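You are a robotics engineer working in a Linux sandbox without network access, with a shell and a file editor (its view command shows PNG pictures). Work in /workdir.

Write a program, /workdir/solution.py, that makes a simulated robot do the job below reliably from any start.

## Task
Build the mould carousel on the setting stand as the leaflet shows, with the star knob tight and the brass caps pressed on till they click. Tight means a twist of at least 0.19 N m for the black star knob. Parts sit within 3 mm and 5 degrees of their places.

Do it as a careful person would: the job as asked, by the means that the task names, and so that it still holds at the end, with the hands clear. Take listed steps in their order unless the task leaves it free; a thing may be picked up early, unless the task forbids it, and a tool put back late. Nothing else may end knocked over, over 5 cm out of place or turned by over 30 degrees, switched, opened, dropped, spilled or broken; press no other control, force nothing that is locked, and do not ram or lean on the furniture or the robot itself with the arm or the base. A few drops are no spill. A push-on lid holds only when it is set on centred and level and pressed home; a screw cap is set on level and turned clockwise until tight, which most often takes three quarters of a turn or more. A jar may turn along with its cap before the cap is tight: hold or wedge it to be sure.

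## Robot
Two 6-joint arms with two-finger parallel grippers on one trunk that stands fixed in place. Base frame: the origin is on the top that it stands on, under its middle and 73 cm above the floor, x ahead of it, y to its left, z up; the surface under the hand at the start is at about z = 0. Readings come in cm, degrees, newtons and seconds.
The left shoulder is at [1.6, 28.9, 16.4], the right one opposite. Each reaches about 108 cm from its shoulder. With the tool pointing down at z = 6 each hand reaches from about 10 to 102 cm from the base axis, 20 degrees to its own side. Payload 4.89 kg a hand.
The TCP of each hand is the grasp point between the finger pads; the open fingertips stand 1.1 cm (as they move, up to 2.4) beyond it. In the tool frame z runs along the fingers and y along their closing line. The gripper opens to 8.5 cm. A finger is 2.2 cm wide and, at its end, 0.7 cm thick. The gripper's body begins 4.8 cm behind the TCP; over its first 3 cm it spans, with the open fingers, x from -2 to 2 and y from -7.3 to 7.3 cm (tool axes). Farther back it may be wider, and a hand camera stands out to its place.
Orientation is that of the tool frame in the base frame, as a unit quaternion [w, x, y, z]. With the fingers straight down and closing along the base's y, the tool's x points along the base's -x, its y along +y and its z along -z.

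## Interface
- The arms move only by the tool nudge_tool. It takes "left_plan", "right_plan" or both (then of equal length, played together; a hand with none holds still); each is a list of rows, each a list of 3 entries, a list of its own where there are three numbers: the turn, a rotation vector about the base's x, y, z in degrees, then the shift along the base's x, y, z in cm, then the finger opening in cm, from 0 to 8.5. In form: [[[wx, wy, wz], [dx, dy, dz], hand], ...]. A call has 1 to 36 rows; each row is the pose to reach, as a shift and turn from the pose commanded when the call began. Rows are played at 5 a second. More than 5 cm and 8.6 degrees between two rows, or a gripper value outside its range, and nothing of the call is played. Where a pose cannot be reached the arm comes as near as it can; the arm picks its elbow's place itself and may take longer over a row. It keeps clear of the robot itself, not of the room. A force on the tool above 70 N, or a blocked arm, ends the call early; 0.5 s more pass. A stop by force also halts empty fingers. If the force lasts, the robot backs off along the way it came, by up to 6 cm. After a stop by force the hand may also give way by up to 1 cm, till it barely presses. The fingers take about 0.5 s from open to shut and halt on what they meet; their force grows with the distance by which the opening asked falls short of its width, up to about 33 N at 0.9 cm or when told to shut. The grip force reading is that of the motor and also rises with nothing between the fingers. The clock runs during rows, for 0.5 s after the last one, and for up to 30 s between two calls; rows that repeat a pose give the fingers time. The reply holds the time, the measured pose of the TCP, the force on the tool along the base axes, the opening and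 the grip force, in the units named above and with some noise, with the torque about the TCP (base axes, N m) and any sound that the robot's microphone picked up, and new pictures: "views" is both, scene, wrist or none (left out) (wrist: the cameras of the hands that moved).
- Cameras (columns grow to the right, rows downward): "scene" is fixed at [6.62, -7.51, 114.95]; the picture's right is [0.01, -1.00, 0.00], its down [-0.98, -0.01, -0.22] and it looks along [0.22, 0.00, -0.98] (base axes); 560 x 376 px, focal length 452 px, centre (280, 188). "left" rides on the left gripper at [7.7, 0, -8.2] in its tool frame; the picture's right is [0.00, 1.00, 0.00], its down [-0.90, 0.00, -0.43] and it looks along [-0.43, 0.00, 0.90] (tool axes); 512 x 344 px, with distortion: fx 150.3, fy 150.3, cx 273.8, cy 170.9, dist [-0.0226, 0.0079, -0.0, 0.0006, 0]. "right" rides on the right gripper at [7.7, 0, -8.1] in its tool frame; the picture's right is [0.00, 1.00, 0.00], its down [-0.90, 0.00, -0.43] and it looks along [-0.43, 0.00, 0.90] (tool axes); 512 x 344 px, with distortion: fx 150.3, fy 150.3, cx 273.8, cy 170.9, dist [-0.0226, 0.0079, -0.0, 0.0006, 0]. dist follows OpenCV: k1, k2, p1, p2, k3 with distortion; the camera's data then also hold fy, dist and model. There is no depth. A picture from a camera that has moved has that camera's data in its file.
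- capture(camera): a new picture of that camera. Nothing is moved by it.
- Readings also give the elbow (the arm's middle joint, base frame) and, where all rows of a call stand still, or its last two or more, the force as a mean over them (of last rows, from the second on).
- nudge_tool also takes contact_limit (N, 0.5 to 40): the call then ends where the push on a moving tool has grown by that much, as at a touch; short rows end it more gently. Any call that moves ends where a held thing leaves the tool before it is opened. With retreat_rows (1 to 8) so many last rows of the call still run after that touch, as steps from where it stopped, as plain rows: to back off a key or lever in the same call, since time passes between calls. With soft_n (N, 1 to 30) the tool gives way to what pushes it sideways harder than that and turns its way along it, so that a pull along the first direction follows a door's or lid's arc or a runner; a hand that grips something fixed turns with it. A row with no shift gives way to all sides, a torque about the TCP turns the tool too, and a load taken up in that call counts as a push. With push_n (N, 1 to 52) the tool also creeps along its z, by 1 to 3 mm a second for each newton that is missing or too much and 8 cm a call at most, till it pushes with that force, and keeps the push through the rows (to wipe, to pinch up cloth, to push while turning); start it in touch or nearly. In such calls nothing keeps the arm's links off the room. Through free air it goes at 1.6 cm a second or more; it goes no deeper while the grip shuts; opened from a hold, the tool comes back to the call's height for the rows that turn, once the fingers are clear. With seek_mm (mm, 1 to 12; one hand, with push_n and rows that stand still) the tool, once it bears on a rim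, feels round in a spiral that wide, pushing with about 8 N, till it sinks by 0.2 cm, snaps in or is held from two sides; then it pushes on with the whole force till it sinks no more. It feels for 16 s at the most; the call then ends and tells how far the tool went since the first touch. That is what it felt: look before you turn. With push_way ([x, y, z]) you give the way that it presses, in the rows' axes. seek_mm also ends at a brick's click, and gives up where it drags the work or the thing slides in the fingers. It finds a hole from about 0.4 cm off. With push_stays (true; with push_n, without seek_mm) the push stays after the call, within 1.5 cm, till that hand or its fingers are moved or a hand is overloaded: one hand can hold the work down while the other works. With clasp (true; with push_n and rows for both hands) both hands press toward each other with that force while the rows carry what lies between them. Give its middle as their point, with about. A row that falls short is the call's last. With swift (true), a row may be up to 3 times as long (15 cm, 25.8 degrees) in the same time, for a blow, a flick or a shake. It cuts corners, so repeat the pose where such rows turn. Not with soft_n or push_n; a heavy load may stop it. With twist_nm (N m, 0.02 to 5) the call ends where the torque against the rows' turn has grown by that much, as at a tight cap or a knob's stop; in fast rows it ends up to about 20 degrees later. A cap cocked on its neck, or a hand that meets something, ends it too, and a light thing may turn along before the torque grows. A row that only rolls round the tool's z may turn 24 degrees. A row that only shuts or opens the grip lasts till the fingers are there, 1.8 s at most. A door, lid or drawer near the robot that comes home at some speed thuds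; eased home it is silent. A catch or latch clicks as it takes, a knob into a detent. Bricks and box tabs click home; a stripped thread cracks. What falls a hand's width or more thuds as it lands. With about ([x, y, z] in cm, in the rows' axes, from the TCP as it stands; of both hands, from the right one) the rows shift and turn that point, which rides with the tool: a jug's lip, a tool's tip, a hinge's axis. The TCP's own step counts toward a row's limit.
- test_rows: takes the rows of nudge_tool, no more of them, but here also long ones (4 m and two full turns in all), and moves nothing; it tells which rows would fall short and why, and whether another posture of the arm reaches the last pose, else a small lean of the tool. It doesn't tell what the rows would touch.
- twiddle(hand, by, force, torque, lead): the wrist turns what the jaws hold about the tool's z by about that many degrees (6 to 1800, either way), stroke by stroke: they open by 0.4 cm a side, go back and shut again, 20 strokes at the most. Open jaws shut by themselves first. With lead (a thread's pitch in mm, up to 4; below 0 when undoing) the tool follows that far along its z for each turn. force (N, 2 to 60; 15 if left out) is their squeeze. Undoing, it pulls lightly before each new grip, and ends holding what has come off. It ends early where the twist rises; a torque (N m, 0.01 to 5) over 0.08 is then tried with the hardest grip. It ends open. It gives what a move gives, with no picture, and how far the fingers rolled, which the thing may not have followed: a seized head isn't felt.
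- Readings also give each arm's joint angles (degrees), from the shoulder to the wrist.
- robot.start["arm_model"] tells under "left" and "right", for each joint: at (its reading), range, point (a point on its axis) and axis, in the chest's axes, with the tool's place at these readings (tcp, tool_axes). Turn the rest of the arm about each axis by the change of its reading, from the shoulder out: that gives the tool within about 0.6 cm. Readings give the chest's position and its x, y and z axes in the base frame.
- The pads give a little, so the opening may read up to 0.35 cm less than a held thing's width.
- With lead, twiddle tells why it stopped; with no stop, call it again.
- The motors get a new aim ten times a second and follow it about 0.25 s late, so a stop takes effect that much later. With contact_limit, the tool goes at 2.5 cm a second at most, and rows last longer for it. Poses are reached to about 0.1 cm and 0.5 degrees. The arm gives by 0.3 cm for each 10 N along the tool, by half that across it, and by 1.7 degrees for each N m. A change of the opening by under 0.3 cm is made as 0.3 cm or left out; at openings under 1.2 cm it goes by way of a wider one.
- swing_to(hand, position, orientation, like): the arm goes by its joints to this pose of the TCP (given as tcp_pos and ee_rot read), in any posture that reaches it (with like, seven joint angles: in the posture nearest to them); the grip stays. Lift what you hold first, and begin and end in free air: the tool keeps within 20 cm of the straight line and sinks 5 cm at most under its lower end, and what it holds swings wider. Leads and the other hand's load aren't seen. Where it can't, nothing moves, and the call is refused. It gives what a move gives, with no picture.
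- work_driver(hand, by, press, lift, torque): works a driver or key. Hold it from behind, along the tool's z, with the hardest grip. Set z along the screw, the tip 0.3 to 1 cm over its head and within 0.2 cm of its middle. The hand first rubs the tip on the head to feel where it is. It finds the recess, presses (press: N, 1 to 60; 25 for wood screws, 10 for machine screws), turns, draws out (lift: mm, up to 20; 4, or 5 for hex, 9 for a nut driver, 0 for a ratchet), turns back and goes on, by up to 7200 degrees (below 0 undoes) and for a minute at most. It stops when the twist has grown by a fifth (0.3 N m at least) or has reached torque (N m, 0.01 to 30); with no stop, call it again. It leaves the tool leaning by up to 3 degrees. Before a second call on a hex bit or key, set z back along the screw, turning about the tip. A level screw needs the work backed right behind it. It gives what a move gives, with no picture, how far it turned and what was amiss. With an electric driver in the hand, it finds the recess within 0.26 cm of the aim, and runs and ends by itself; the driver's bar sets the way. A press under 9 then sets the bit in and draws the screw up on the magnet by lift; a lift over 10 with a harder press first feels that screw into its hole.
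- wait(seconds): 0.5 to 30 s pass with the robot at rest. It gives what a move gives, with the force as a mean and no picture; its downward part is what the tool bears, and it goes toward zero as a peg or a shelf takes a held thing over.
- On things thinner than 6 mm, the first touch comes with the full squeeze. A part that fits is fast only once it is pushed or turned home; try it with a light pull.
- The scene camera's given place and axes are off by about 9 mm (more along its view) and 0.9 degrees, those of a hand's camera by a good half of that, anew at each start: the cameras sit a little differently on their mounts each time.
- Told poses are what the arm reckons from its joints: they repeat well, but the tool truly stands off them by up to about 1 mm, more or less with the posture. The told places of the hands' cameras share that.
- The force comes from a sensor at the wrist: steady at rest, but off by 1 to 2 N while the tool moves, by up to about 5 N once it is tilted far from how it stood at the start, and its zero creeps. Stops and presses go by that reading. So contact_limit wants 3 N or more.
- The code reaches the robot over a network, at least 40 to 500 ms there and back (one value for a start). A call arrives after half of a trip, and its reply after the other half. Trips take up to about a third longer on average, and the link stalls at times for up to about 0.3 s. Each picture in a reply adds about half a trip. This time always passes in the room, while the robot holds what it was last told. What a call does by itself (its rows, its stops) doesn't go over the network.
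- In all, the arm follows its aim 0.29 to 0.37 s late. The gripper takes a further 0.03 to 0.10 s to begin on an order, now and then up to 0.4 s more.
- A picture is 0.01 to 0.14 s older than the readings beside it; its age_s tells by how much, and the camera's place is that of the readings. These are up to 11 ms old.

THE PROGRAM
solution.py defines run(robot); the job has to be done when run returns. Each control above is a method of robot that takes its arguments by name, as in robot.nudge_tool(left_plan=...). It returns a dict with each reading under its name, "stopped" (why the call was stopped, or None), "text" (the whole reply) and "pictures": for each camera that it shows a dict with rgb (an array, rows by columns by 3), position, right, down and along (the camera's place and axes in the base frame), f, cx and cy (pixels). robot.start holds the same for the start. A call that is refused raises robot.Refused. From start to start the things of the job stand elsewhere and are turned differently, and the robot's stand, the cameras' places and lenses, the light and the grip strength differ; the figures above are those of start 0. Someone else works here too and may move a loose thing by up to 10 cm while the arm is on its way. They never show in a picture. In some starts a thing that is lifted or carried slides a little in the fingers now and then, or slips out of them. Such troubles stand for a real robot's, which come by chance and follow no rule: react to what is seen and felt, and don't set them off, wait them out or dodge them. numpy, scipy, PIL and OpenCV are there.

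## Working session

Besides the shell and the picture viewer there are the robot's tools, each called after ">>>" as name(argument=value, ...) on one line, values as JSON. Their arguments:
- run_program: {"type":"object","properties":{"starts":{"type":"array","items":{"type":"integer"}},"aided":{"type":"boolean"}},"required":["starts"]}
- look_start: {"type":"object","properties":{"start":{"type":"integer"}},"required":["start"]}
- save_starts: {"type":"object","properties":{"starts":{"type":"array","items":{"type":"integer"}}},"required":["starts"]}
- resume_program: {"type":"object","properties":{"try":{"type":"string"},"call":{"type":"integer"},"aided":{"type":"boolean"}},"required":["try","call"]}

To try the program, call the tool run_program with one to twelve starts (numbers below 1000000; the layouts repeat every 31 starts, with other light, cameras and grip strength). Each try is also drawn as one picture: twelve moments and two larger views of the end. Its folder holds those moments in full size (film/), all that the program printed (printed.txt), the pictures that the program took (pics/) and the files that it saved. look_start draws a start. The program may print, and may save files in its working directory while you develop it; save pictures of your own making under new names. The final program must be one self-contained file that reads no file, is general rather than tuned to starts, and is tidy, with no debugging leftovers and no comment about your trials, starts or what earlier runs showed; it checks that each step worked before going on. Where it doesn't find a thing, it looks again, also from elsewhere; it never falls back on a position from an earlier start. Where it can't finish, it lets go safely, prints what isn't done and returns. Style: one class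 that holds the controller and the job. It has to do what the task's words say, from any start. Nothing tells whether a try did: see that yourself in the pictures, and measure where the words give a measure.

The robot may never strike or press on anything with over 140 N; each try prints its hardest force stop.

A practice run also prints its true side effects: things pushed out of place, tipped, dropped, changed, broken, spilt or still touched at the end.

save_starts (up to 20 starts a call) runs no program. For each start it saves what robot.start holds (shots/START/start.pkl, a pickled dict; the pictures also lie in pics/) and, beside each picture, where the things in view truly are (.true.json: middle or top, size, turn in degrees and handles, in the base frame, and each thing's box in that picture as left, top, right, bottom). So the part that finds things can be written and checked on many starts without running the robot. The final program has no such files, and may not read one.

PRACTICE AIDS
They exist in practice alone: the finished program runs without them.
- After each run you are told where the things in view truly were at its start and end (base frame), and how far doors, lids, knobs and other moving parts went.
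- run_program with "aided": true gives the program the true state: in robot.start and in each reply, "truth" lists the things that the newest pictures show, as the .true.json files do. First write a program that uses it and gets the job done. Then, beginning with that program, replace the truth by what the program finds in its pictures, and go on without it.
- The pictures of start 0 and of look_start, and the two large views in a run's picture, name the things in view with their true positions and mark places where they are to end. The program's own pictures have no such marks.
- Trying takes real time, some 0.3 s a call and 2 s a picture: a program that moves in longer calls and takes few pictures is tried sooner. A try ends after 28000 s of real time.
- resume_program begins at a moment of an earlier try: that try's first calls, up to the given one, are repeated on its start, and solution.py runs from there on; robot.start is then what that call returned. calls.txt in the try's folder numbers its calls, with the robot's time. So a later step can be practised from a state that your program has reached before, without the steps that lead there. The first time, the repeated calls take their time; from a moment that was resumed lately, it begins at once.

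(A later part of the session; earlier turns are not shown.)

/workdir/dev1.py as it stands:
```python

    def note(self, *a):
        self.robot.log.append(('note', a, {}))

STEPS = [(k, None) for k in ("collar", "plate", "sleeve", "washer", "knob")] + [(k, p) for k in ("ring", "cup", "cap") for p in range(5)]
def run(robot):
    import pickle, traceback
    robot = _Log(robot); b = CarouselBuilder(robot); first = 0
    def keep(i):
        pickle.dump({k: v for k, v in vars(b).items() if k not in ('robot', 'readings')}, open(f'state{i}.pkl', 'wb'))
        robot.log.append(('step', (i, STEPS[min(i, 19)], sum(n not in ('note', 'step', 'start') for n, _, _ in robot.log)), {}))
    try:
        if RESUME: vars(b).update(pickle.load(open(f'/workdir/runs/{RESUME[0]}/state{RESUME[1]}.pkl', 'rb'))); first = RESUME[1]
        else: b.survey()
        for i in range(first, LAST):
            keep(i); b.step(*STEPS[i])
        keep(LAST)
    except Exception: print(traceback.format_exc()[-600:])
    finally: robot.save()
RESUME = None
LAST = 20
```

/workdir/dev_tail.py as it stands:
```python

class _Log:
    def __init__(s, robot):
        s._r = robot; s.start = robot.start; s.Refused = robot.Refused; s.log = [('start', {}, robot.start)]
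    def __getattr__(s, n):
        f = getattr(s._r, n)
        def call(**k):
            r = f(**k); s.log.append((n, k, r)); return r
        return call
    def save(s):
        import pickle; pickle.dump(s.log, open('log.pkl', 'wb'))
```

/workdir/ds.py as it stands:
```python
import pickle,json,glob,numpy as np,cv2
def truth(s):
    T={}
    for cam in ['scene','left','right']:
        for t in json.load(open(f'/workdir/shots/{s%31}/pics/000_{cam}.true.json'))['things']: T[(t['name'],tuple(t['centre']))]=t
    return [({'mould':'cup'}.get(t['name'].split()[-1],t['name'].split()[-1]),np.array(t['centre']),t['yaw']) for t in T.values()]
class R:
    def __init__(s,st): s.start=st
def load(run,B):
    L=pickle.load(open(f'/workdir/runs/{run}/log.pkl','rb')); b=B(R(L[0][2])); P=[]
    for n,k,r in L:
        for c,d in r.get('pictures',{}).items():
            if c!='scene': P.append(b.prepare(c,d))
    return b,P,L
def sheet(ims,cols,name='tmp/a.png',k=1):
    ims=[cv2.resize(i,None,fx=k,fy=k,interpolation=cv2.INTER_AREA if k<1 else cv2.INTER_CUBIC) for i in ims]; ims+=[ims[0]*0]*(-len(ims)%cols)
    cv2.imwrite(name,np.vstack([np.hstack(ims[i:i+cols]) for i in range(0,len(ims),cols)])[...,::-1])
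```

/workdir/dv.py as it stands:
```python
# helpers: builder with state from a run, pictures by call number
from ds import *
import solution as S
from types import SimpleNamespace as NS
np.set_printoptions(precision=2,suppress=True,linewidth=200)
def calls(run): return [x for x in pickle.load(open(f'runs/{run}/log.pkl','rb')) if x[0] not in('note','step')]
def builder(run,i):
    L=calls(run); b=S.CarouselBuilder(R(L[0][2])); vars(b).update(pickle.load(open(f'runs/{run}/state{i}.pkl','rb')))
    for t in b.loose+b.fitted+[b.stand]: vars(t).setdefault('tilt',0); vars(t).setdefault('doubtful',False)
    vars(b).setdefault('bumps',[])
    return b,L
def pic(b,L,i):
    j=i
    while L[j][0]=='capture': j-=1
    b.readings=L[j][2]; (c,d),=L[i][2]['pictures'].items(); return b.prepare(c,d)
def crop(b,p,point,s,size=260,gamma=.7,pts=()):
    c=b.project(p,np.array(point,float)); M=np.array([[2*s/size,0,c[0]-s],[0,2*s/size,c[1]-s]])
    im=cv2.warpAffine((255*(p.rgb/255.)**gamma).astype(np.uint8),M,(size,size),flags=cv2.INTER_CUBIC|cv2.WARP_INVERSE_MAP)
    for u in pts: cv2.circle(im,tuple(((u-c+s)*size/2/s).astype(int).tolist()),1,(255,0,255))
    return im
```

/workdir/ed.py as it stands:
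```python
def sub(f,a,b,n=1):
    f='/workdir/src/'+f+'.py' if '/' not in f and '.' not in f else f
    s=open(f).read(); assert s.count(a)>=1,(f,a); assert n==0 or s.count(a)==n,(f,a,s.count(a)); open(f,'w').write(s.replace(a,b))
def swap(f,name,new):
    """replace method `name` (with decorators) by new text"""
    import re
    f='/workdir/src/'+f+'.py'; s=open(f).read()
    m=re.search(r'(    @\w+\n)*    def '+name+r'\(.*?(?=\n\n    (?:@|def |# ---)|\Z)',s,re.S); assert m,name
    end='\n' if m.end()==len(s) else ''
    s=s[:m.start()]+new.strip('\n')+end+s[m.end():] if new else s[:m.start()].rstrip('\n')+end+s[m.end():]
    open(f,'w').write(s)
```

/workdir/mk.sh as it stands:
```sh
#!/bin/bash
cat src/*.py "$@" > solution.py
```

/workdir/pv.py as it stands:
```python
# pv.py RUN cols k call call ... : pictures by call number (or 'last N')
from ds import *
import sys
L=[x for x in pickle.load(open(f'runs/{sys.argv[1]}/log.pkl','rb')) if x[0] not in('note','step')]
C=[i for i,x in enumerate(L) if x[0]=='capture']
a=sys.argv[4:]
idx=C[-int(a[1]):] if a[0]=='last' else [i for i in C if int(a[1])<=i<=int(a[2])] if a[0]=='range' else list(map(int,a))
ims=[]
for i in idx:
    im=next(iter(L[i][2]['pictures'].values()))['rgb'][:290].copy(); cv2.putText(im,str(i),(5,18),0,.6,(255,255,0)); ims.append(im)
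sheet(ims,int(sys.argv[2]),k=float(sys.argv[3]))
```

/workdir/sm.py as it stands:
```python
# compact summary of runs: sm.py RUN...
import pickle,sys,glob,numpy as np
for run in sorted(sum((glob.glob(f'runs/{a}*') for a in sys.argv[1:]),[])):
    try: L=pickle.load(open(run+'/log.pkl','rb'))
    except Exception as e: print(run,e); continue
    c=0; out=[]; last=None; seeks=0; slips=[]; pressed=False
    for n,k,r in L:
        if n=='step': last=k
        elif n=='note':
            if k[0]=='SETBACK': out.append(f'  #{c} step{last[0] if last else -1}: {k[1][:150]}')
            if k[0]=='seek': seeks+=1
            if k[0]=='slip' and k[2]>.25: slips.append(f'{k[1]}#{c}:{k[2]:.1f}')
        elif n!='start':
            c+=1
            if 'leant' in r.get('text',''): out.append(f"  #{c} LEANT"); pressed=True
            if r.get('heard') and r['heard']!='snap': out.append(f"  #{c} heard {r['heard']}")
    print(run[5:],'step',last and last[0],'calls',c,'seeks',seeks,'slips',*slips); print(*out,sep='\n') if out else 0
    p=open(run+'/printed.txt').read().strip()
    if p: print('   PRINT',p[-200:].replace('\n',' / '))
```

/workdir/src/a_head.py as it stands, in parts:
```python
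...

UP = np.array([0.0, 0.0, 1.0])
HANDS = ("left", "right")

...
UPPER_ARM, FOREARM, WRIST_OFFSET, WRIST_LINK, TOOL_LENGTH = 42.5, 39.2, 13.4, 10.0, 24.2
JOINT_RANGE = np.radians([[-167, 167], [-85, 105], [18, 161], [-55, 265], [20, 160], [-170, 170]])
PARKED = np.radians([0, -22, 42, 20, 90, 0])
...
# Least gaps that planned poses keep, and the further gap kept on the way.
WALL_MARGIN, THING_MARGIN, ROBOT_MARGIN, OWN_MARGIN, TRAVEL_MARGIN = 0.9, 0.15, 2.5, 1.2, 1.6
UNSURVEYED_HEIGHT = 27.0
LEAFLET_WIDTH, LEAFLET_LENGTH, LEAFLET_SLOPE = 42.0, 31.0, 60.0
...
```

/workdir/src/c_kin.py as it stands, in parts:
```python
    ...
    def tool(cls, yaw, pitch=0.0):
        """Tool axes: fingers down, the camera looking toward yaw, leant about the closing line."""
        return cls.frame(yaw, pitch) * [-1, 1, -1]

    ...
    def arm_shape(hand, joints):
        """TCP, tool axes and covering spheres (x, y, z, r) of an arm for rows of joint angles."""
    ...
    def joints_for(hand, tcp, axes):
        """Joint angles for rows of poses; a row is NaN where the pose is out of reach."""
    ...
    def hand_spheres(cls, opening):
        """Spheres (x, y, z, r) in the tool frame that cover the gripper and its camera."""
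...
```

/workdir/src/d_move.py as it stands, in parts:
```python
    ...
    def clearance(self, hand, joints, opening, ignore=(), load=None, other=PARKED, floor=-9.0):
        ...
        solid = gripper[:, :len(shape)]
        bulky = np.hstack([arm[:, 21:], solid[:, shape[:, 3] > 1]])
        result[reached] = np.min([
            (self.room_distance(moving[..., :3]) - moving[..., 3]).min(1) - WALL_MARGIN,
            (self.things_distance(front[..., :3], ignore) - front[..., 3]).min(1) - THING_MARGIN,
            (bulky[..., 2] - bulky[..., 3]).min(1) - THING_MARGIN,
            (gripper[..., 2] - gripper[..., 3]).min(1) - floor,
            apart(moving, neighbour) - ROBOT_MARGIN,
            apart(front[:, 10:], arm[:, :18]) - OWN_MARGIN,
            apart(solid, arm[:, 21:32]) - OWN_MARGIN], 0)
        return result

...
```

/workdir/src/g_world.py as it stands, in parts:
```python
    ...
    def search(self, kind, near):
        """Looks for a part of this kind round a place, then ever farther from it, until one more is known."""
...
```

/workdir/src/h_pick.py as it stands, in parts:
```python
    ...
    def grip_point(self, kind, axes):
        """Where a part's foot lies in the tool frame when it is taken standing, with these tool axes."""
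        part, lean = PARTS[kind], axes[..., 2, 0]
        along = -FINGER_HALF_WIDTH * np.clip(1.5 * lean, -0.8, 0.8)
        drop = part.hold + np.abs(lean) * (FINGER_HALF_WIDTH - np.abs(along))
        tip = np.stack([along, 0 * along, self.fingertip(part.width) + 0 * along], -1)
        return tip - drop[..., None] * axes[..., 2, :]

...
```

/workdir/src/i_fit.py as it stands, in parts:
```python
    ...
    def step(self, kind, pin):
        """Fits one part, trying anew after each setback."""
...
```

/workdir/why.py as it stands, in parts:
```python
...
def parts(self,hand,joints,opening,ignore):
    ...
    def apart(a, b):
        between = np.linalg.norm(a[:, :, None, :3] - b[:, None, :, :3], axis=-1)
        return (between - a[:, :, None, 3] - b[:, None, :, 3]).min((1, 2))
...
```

```bash
cd /workdir && cat > tmp/p.py <<'E'
from ed import *
sub('a_head',"WALL_MARGIN, THING_MARGIN, ROBOT_MARGIN, OWN_MARGIN, TRAVEL_MARGIN = 0.9, 0.15, 2.5, 1.2, 1.6\n",
"""WALL_MARGIN, THING_MARGIN, ROBOT_MARGIN, FOREARM_MARGIN, TRAVEL_MARGIN = 0.9, 0.15, 3.0, 1.2, 1.6
# The arm itself refuses to bring its hand near its foot, base, shoulder and upper arm. The gap that it
# wants is the sum of one for that link and one for the fingers, the gripper's body or the camera.
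LINK_GAPS, HAND_GAPS = np.repeat([3.4, 2.9, 0.5, 4.1], [1, 3, 3, 11]), np.repeat([0, 1.5, -2.0], [36, 2, 2])
""")
sub('a_head',"[18, 161]","[18, 157]")
sub('d_move',"""            apart(front[:, 10:], arm[:, :18]) - OWN_MARGIN,
            apart(solid, arm[:, 21:32]) - OWN_MARGIN], 0)""","""            apart(np.hstack([arm[:, 38:], solid + HAND_GAPS[:, None] * RADIUS]), arm[:, :18] + LINK_GAPS[:, None] * RADIUS),
            apart(gripper, arm[:, :18]) - FOREARM_MARGIN,
            apart(solid, arm[:, 21:32]) - FOREARM_MARGIN], 0)""")
sub('a_head','UP = np.array([0.0, 0.0, 1.0])\n','UP, RADIUS = np.array([0.0, 0.0, 1.0]), np.array([0.0, 0.0, 0.0, 1.0])\n')
E
PYTHONPATH=. python3 tmp/p.py; ./mk.sh dev1.py dev_tail.py
cat > t_self3.py <<'E'
from dv import *
import glob,re
B=S.CarouselBuilder
def own(hand,J,op):
    tcp,axes,arm=B.arm_shape(hand,J); sh=B.hand_spheres(op)
    g=np.dstack([tcp[:,None]+np.einsum('nij,kj->nki',axes,sh[:,:3]),np.broadcast_to(sh[:,3]+S.HAND_GAPS,(len(tcp),len(sh)))])
    a=np.hstack([arm[:,38:],g]); c=arm[:,:18]+S.LINK_GAPS[:,None]*S.RADIUS
    D=np.linalg.norm(a[:,:,None,:3]-c[:,None,:,:3],axis=-1)-a[:,:,None,3]-c[:,None,:,3]
    return D.min((1,2)),[np.unravel_index(d.argmin(),d.shape) for d in D]
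allok=[]
for run in sorted(glob.glob('runs/016*')):
    L=calls(run[5:]); seen=0
    for i,(n,k,r) in enumerate(L):
        if n!='nudge_tool': continue
        h='left' if 'left_plan' in k else 'right'
        J=np.radians(np.delete(r[h+'_joint angles'],2)); d,w=own(h,J,r[h+'_gripper_width'])
        if 'would meet' in r['text'] or 'out of reach' in r['text']:
            seen+=1
            if seen<4: print(run[9:],i,h,d.round(2),tuple(map(int,w[0])),r[h+'_gripper_width'],np.degrees(J).round(),re.search(r'\(row \d+: ([^;]*)',r['text'])[1])
        else: allok.append((d[0],run[9:],i,tuple(map(int,w[0])),r[h+'_gripper_width']))
allok.sort()
for x in allok[:60:3]: print(x)
E
python3 t_self3.py
```

```text
start11 350 right [-0.5] (0, 8) 6.89 [-14. -24. 159. 135.  90.   1.] the arm would meet the robot's body
start11 357 right [-0.42] (0, 8) 6.84 [-15. -25. 159. 134.  90.   0.] the arm would meet the robot's body
start11 363 right [-0.36] (0, 8) 6.84 [-14. -24. 159. 134.  90.   0.] the arm would meet the robot's body
start5 254 right [-0.38] (0, 8) 6.8 [ 31. -22. 159. 137.  90.   1.] the arm would meet the robot's body
start5 260 right [-0.59] (0, 8) 6.8 [ 31. -22. 159. 138.  90.   1.] the arm would meet the robot's body
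start5 266 right [-0.45] (0, 8) 6.8 [ 31. -22. 159. 137.  90.   0.] the arm would meet the robot's body
start6 75 right [-0.52] (0, 8) 4.33 [-48. -28. 159. 131.  90.  12.] the arm would meet the robot's body
start6 158 right [-0.45] (0, 9) 5.93 [-49. -29. 159. 130.  90.  12.] the arm would meet the robot's body
start6 304 right [0.35] (27, 0) 6.8 [-46. -30. 153. 101. 112. 136.] the arm would meet the robot's body
start7 489 right [-0.37] (46, 7) 4.23 [   7.  -43.  152.   96.   85. -156.] the arm would meet the robot's body
start7 490 right [-0.37] (46, 7) 4.23 [   7.  -43.  152.   96.   85. -156.] the arm would meet the robot's body
start7 491 right [-0.37] (46, 7) 4.23 [   7.  -43.  153.   96.   84. -156.] the arm would meet the robot's body
start8 459 right [-0.9] (46, 7) 5.72 [  11.  -49.  149.   86.   87. -166.] the arm would meet the robot's body
start8 460 right [-0.97] (46, 7) 5.72 [  11.  -49.  149.   86.   87. -166.] the arm would meet the robot's body
start8 461 right [-0.97] (46, 7) 5.72 [  11.  -49.  149.   86.   87. -166.] the arm would meet the robot's body
(np.float64(-0.5247109172750424), 'start6', 76, (0, 8), 5.55)
(np.float64(-0.49698217077762585), 'start11', 351, (0, 8), 3.96)
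(np.float64(-0.42723608429006354), 'start11', 376, (0, 8), 3.96)
(np.float64(-0.42433469588066686), 'start11', 371, (0, 8), 6.84)
(np.float64(-0.36229565236215855), 'start11', 383, (0, 8), 3.92)
(np.float64(-0.3603717441384937), 'start11', 390, (0, 8), 6.84)
(np.float64(-0.31046914417403393), 'start5', 256, (0, 8), 6.8)
(np.float64(-0.2503185131188008), 'start5', 286, (0, 9), 6.8)
(np.float64(-0.2491189217371037), 'start5', 273, (0, 9), 3.89)
(np.float64(-0.24871270687367542), 'start5', 274, (0, 9), 6.8)
(np.float64(-0.21496942336731273), 'start10', 401, (0, 9), 5.76)
(np.float64(-0.19052077397346778), 'start5', 262, (0, 9), 6.8)
(np.float64(-0.04133307208582515), 'start44', 85, (0, 9), 5.37)
(np.float64(0.08597163902595284), 'start10', 345, (0, 9), 5.04)
(np.float64(0.7877674089222513), 'start44', 249, (0, 9), 6.84)
(np.float64(0.9493708774327949), 'start44', 310, (0, 9), 5.04)
(np.float64(1.01897716216744), 'start7', 488, (46, 7), 4.23)
(np.float64(1.0559445160609737), 'start6', 157, (47, 7), 5.93)
(np.float64(1.143913342928883), 'start44', 306, (27, 0), 5.04)
(np.float64(1.2307030608319955), 'start12', 95, (0, 9), 5.66)
```

```bash
cd /workdir && sed -i 's/np.repeat(\[3.4, 2.9, 0.5, 4.1\]/np.repeat([4.0, 2.9, 0.5, 4.1]/' src/a_head.py && ./mk.sh dev1.py dev_tail.py && cat > t_drop.py <<'E'
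from dv import *
import glob,sys
for run in sorted(sum((glob.glob(f'runs/{a}*') for a in sys.argv[1:]),[])):
    try: L=pickle.load(open(run+'/log.pkl','rb'))
    except Exception: continue
    st=sorted(glob.glob(run+'/state*.pkl'))
    if not st: continue
    stand=pickle.load(open(st[0],'rb'))['stand'].place; c=0; step=None; n=0
    for nm,k,r in L:
        if nm=='step': step=k
        elif nm not in('note','start'):
            c+=1
            if r.get('stopped') and 'left the tool' in r['stopped']:
                h='left' if 'left_plan' in k else 'right'; p=np.array(r[h+'_tcp_pos'])
                print(run[5:],c,step[:2],'r=%.1f z=%.1f'%(np.linalg.norm((p-stand)[:2]),p[2]),r.get('heard'))
E
python3 t_drop.py 007 008 009 010 011 012 013 016; cat ds.py; ls runs/016_start9 runs/016_start10 | head -70 | tr '\n' ' '
```

```text
010_start0 353 (10, ('cup', 0)) r=10.9 z=19.4 thud
010_start13 60 (1, ('plate', None)) r=11.0 z=10.4 None
010_start17 283 (6, ('ring', 1)) r=18.2 z=6.5 None
016_start1 480 (15, ('cap', 0)) r=23.4 z=7.3 None
016_start1 497 (15, ('cap', 0)) r=25.6 z=7.3 None
016_start10 59 (1, ('plate', None)) r=12.9 z=10.4 None
016_start10 329 (9, ('ring', 4)) r=37.8 z=6.5 None
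016_start10 363 (10, ('cup', 0)) r=24.4 z=14.8 thud
016_start10 439 (13, ('cup', 3)) r=19.7 z=9.2 None
016_start11 124 (3, ('washer', None)) r=8.2 z=16.4 None
016_start5 159 (4, ('knob', None)) r=15.8 z=15.6 None
016_start9 62 (1, ('plate', None)) r=24.7 z=8.9 None
import pickle,json,glob,numpy as np,cv2
def truth(s):
    T={}
    for cam in ['scene','left','right']:
        for t in json.load(open(f'/workdir/shots/{s%31}/pics/000_{cam}.true.json'))['things']: T[(t['name'],tuple(t['centre']))]=t
    return [({'mould':'cup'}.get(t['name'].split()[-1],t['name'].split()[-1]),np.array(t['centre']),t['yaw']) for t in T.values()]
class R:
    def __init__(s,st): s.start=st
def load(run,B):
    L=pickle.load(open(f'/workdir/runs/{run}/log.pkl','rb')); b=B(R(L[0][2])); P=[]
    for n,k,r in L:
        for c,d in r.get('pictures',{}).items():
            if c!='scene': P.append(b.prepare(c,d))
    return b,P,L
def sheet(ims,cols,name='tmp/a.png',k=1):
    ims=[cv2.resize(i,None,fx=k,fy=k,interpolation=cv2.INTER_AREA if k<1 else cv2.INTER_CUBIC) for i in ims]; ims+=[ims[0]*0]*(-len(ims)%cols)
    cv2.imwrite(name,np.vstack([np.hstack(ims[i:i+cols]) for i in range(0,len(ims),cols)])[...,::-1])
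runs/016_start10: calls.txt film film.png log.pkl pics printed.txt solution.py state0.pkl state1.pkl state10.pkl state11.pkl state12.pkl state13.pkl state2.pkl state3.pkl state4.pkl state5.pkl state6.pkl state7.pkl state8.pkl state9.pkl  runs/016_start9: calls.txt film film.png log.pkl pics printed.txt solution.py state0.pkl state1.pkl 
```

```bash
cd /workdir && python3 sm.py 016_start9 016_start10 016_start44; python3 pv.py 016_start9 3 1.0 range 58 75
```

```text
016_start10 step 13 calls 503 seeks 10 slips plate#109:0.5 knob#163:0.5
  #59 step1: the cup did not come up with the hand
  #82 step1: the cup is not where it was seen
  #329 step9: the ring did not come up with the hand
  #363 heard thud
  #363 step10: stopped in row 5 (right hand): the held thing left the tool; the commanded pose is now the measured one
  #439 step13: stopped in row 16 (right hand): the held thing left the tool; the commanded pose is now the measured one
  #457 step13: no room to take the cup
  #475 step13: no room to take the cup
  #482 step13: no room to take the cup
  #489 step13: no room to take the cup
  #496 step13: no room to take the cup
  #503 step13: no room to take the cup
   PRINT 1495, in step /     self.fetch(kind, pin) /     ~~~~~~~~~~^^^^^^^^^^^ /   File "solution.py", line 1278, in fetch /     raise Setback(f"no room to take the {kind}") / <run_path>.Setback: no room to take the cup
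016_start44 step 9 calls 330 seeks 4 slips
  #330 step9: no room to take the ring
  #330 step9: no room to take the ring
  #330 step9: no room to take the ring
  #330 step9: no room to take the ring
  #330 step9: no room to take the ring
  #330 step9: no room to take the ring
  #330 step9: no room to take the ring
   PRINT 495, in step /     self.fetch(kind, pin) /     ~~~~~~~~~~^^^^^^^^^^^ /   File "solution.py", line 1278, in fetch /     raise Setback(f"no room to take the {kind}") / <run_path>.Setback: no room to take the ring
016_start9 step 1 calls 85 seeks 0 slips
  #62 step1: stopped in row 9 (right hand): the held thing left the tool; the commanded pose is now the measured one
  #85 step1: no room to take the cap
  #85 step1: no room to take the cap
  #85 step1: no room to take the cap
  #85 step1: no room to take the cap
  #85 step1: no room to take the cap
  #85 step1: no room to take the cap
   PRINT  /     self.take(hand, thing, True) /     ~~~~~~~~~^^^^^^^^^^^^^^^^^^^ /   File "solution.py", line 1141, in take /     raise Setback(f"no room to take the {kind}") / <run_path>.Setback: no room to take the cap
```

View /workdir/tmp/a.png

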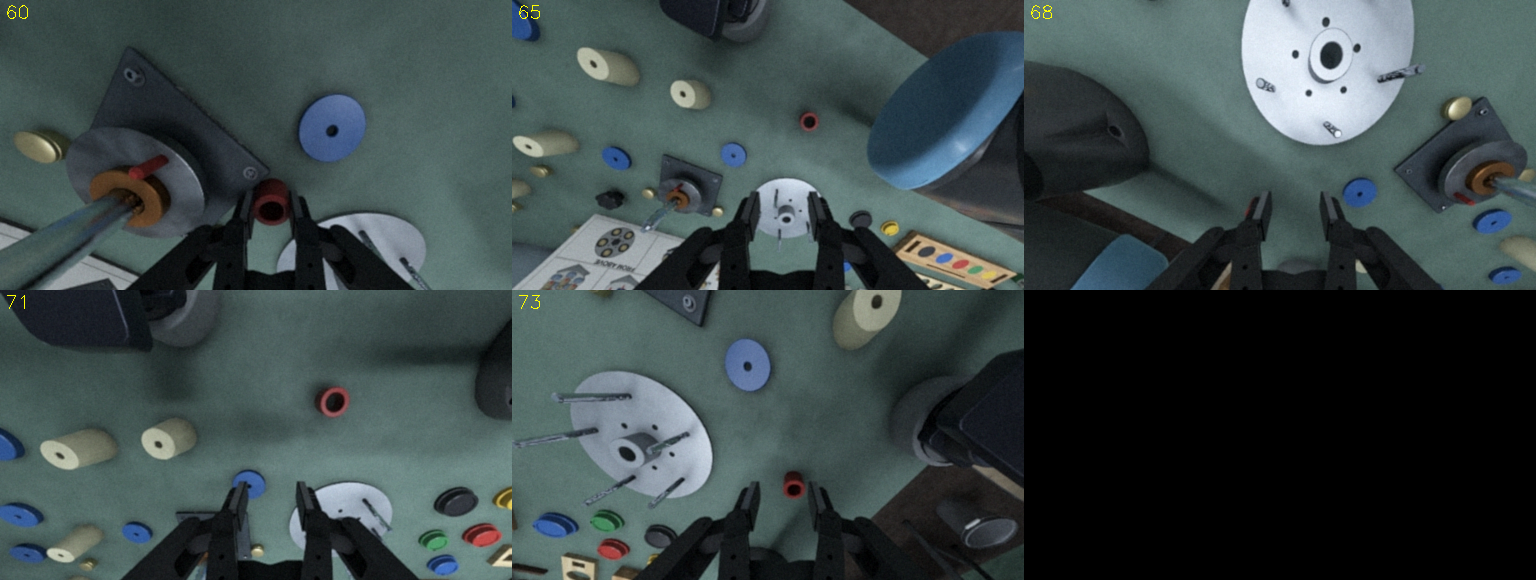

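```bash
cd /workdir && python3 lg.py 016_start9 a 40:85 | cut -c1-170; python3 - <<'E'
from dv import *
b,L=builder('016_start9',1)
print(b.stand.place,b.side_wall,b.back_wall)
for t in b.loose: print(t.kind,t.place,np.linalg.norm(t.place-b.stand.place).round(1))
E
```

```text
40 129s r nudg 2 {} [48.27 -9.06  6.77] [ 0.  -0.1  0.2] [ 0.   -0.02  0.01] 6.01 
41 134s r nudg 21 {'contact_limit': 5} [48.3  -9.07  2.35] [0.3 0.  1. ] [-0.01  0.02  0.03] 6.01 
42 135s r nudg 2 {} [48.3  -9.07  2.35] [ 0.2 -0.4  0.7] [-0.02 -0.01  0.02] 4.4 
44 136s r nudg 4 {} [48.29 -9.06  6.71] [-0.6 -0.6 -2.1] [ 0.08 -0.08 -0.01] 4.4 
45 139s r nudg 8 {} [35.67 -0.87 17.99] [ 0.4 -0.5 -1.1] [0.07 0.04 0.  ] 4.4 
46 140s r nudg 3 {} [35.68 -0.87 17.98] [ 0.3 -0.7 -1. ] [0.09 0.02 0.01] 4.4 
  n slip collar -0.1 [ 0.03 -0.    2.35] -0.0
48 142s r nudg 2 {} [35.69 -0.85 16.32] [-0.5 -0.8 -0.7] [ 0.09 -0.07  0.01] 4.4 
49 143s r nudg 2 {} [35.7  -0.86 16.27] [-0.3 -1.1 -0.6] [ 0.14 -0.06  0.01] 4.4 
50 144s r nudg 2 {} [35.72 -0.86 16.32] [-0.5 -0.9 -1. ] [ 0.12 -0.09  0.02] 4.4 
51 150s r nudg 29 {'contact_limit': 5} [35.71 -0.88  8.67] [ 0.2 -0.8 -0.8] [0.11 0.01 0.01] 4.4 
  n down [ 0.03 -0.02  2.32]
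52 152s r nudg 2 {} [35.71 -0.88  8.67] [ 0.3 -1.1  0.2] [0.14 0.03 0.01] 5.63 
53 154s r nudg 5 {} [35.71 -0.85 18.02] [-0.4 -1.1 -0.7] [ 0.13 -0.08 -0.01] 5.63 
  n seen collar right
  s 1 ('plate', None) 54
55 159s r nudg 7 {} [31.02  7.31  8.75] [ 0.3 -0.5 -0.1] [0.07 0.03 0.01] 4.84 
57 161s r nudg 2 {} [30.97  7.37  8.88] [ 0.9 -0.2  0. ] [0.03 0.12 0.  ] 4.84 
58 167s r nudg 23 {'contact_limit': 5} [30.94  7.39  3.42] [ 0.3 -0.3  0.3] [0.02 0.02 0.  ] 4.84 
59 168s r nudg 2 {} [30.94  7.39  3.43] [ 0.2 -0.4  0.8] [0.04 0.03 0.01] 3.08 
61 170s r nudg 4 {} [30.97  7.4   8.87] [-0.4 -0.8 -0.5] [ 0.1  -0.06  0.  ] 3.08 
62 172s r nudg 9 {} [17.05 15.21  8.94] [ 0.7 -1.   0. ] [0.17 0.09 0.  ] 1.91  9 : the held thing left the tool
  n SETBACK stopped in row 9 (right hand): the held thing left the tool; the commanded pose is now the measured one
63 173s r nudg 2 {} [17.05 15.21  8.93] [ 0.9 -1.3 -0.1] [0.18 0.09 0.  ] 4.44 
64 177s r nudg 14 {} [17.03 15.26 21.05] [ 0.1 -0.7 -1.9] [ 0.09 -0.01 -0.01] 4.44 
66 185s r nudg 20 {} [20.04 16.9  13.7 ] [ 0.3 -1.  -0.1] [0.12 0.03 0.  ] 4.44 
67 187s r nudg 7 {} [20.82 17.29 11.49] [ 0.8 -0.9  0. ] [0.11 0.1  0.  ] 4.44 
69 192s r nudg 20 {} [18.82 12.34 11.59] [ 1.4 -0.3 -0.4] [0.03 0.19 0.  ] 4.44 
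70 194s r nudg 10 {} [17.93 10.19 11.47] [ 1.2 -0.2 -0.4] [0.01 0.17 0.01] 4.44 
72 199s r nudg 19 {} [14.33 13.76 11.57] [ 0.3 -0.8 -0.1] [0.09 0.02 0.01] 4.44 
  n examined sleeve [ 9.28 17.66  1.6 ] -24.9 90 2 [1.31 1.54]
74 209s r nudg 21 {} [35.61 -8.92  9.87] [ 0.  -0.8 -0.5] [ 0.1  -0.01  0.  ] 4.11 
75 211s r nudg 5 {} [40.73 -9.44  7.47] [ 0.2 -0.7  0.6] [ 0.05 -0.02  0.02] 4.11 
77 213s r nudg 2 {} [40.85 -9.64  7.48] [ 0.1 -0.3 -0.1] [0.02 0.01 0.02] 4.11 
78 218s r nudg 21 {'contact_limit': 5} [40.8  -9.66  2.9 ] [ 0.5 -0.9 -0.3] [0.11 0.04 0.04] 4.11 
79 219s r nudg 2 {} [40.8  -9.66  2.91] [ 0.4 -0.7  0.3] [0.1  0.03 0.03] 2.6 
81 221s r nudg 4 {} [40.79 -9.64  7.51] [-0.3  0.1 -1.7] [ 0.   -0.05  0.01] 2.6 
82 224s r nudg 12 {} [ 26.21 -20.74   7.58] [ 0.  -0.4 -1.6] [0.04 0.04 0.  ] 2.6 
83 229s r nudg 21 {'contact_limit': 5} [ 26.23 -20.71   2.92] [-0.9 -0.6  2.4] [ 0.02 -0.03  0.02] 2.6 
84 230s r nudg 2 {} [ 26.21 -20.73   2.8 ] [ 0.2 -0.2 -1.1] [0.   0.04 0.01] 3.81 
85 232s r nudg 3 {} [ 26.22 -20.74   7.44] [-0.5 -0.2 -1.2] [ 0.01 -0.05  0.01] 3.81 
  n SETBACK no room to take the cap
  n SETBACK no room to take the cap
  n SETBACK no room to take the cap
  n SETBACK no room to take the cap
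  n SETBACK no room to take the cap
  n SETBACK no room to take the cap
[35.71 -0.93  0.  ] -53.75 74.5
cap [40.64 -9.25  0.  ] 9.7
ring [ 34.47 -16.32   0.  ] 15.4
ring [23.42  6.37  0.  ] 14.3
cap [39.1   7.05  0.  ] 8.7
sleeve [31.04  7.3   0.  ] 9.5
knob [ 45.27 -16.7    0.  ] 18.4
cup [ 16.48 -15.05   0.  ] 23.9
plate [32.31 22.53  0.  ] 23.7
cap [ 44.09 -30.77   0.  ] 31.0
ring [ 29.59 -34.88   0.  ] 34.5
cup [ 34.85 -26.1    0.  ] 25.2
ring [ 16.2  -28.67   0.  ] 33.9
cup [15.1 -2.8  0. ] 20.7
cup [ 29.2  -46.85   0.  ] 46.4
ring [ 40.04 -40.53   0.  ] 39.8
cap [ 61.63 -26.35   0.  ] 36.3
cup [ 51.48 -37.08   0.  ] 39.4
cap [ 58.33 -38.84   0.  ] 44.1
washer [63.6  27.83  0.  ] 40.1
```

```bash
cd /workdir && cat > t_x.py <<'E'
from why import *
b,L=builder('016_start9',1); b.readings=L[54][2]
t=[t for t in b.loose if t.kind=='cap'][1]; print(t.place,b.stand.yaw,b.leaflet)
for hand in S.HANDS:
  turns,pit=(v.ravel() for v in np.meshgrid(np.arange(0,360,5),np.arange(-45,71,5)))
  axes=b.tool(turns,pit); tcp=t.place-np.einsum('nij,nj->ni',axes,b.grip_point('cap',axes))
  J=b.joints_for(hand,tcp+.2*S.UP,axes); okk=np.isfinite(J).all(1)
  P=parts(b,hand,J[okk],2.6+1.6,[t]); m=np.minimum(np.minimum(P[:,0]-.9,P[:,2]-.15),P[:,4]-.15)
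  for i in np.argsort(-m)[:5]: print(hand,turns[okk][i],pit[okk][i],P[i])
E
python3 t_x.py
```

```text
[39.1   7.05  0.  ] 0.3162187499999998 namespace(place=array([53.68, -0.96,  0.  ]), yaw=np.float64(0.26249999999999996))
left 175 -35 [ 1.81 85.    0.04 53.    2.86 59.   16.45 27.62 14.61]
left 355 35 [ 6.46 41.    0.04 65.    3.98 52.   16.45 27.62 13.84]
left 250 -35 [ 8.96 85.    0.04 71.    2.86 59.   15.76 17.84 15.92]
left 95 35 [10.81 76.    0.04 47.    3.98 52.   15.76 13.   17.24]
left 70 35 [ 9.53 80.    0.04 47.    3.98 47.   15.76 17.84 17.37]
right 145 35 [ 9.35  4.    0.04 47.    3.98 52.   10.26 27.46  5.08]
right 95 35 [ 9.81  4.    0.04 47.    3.98 52.   12.69 28.51  5.15]
right 255 -35 [ 9.72 62.    0.04 71.    2.86 59.   13.58 28.5  10.89]
right 75 35 [ 9.72 80.    0.04 47.    3.98 47.   13.58 28.5   7.73]
right 140 35 [ 9.36  4.    0.04 47.    3.98 47.   11.55 27.77  4.49]
```

```bash
cd /workdir && python3 pv.py 016_start10 3 1.0 range 440 458; python3 lg.py 016_start10 n 430:460 | cut -c1-200
```

```text
  n seen cup right
  s 13 ('cup', 3) 431
439 1065s r nudg 16 {} [ 34.23 -25.56   9.21] [ 0.7 -0.4  0.1] [0.01 0.1  0.02] 2.84  16 : the held thing left the tool
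  n SETBACK stopped in row 16 (right hand): the held thing left the tool; the commanded pose is now the measured one
  n examined cup [ 35.47 -14.37   2.29] -176.01 95.5 2 [0.69 1.39 0.87]
  n SETBACK no room to take the cup
```

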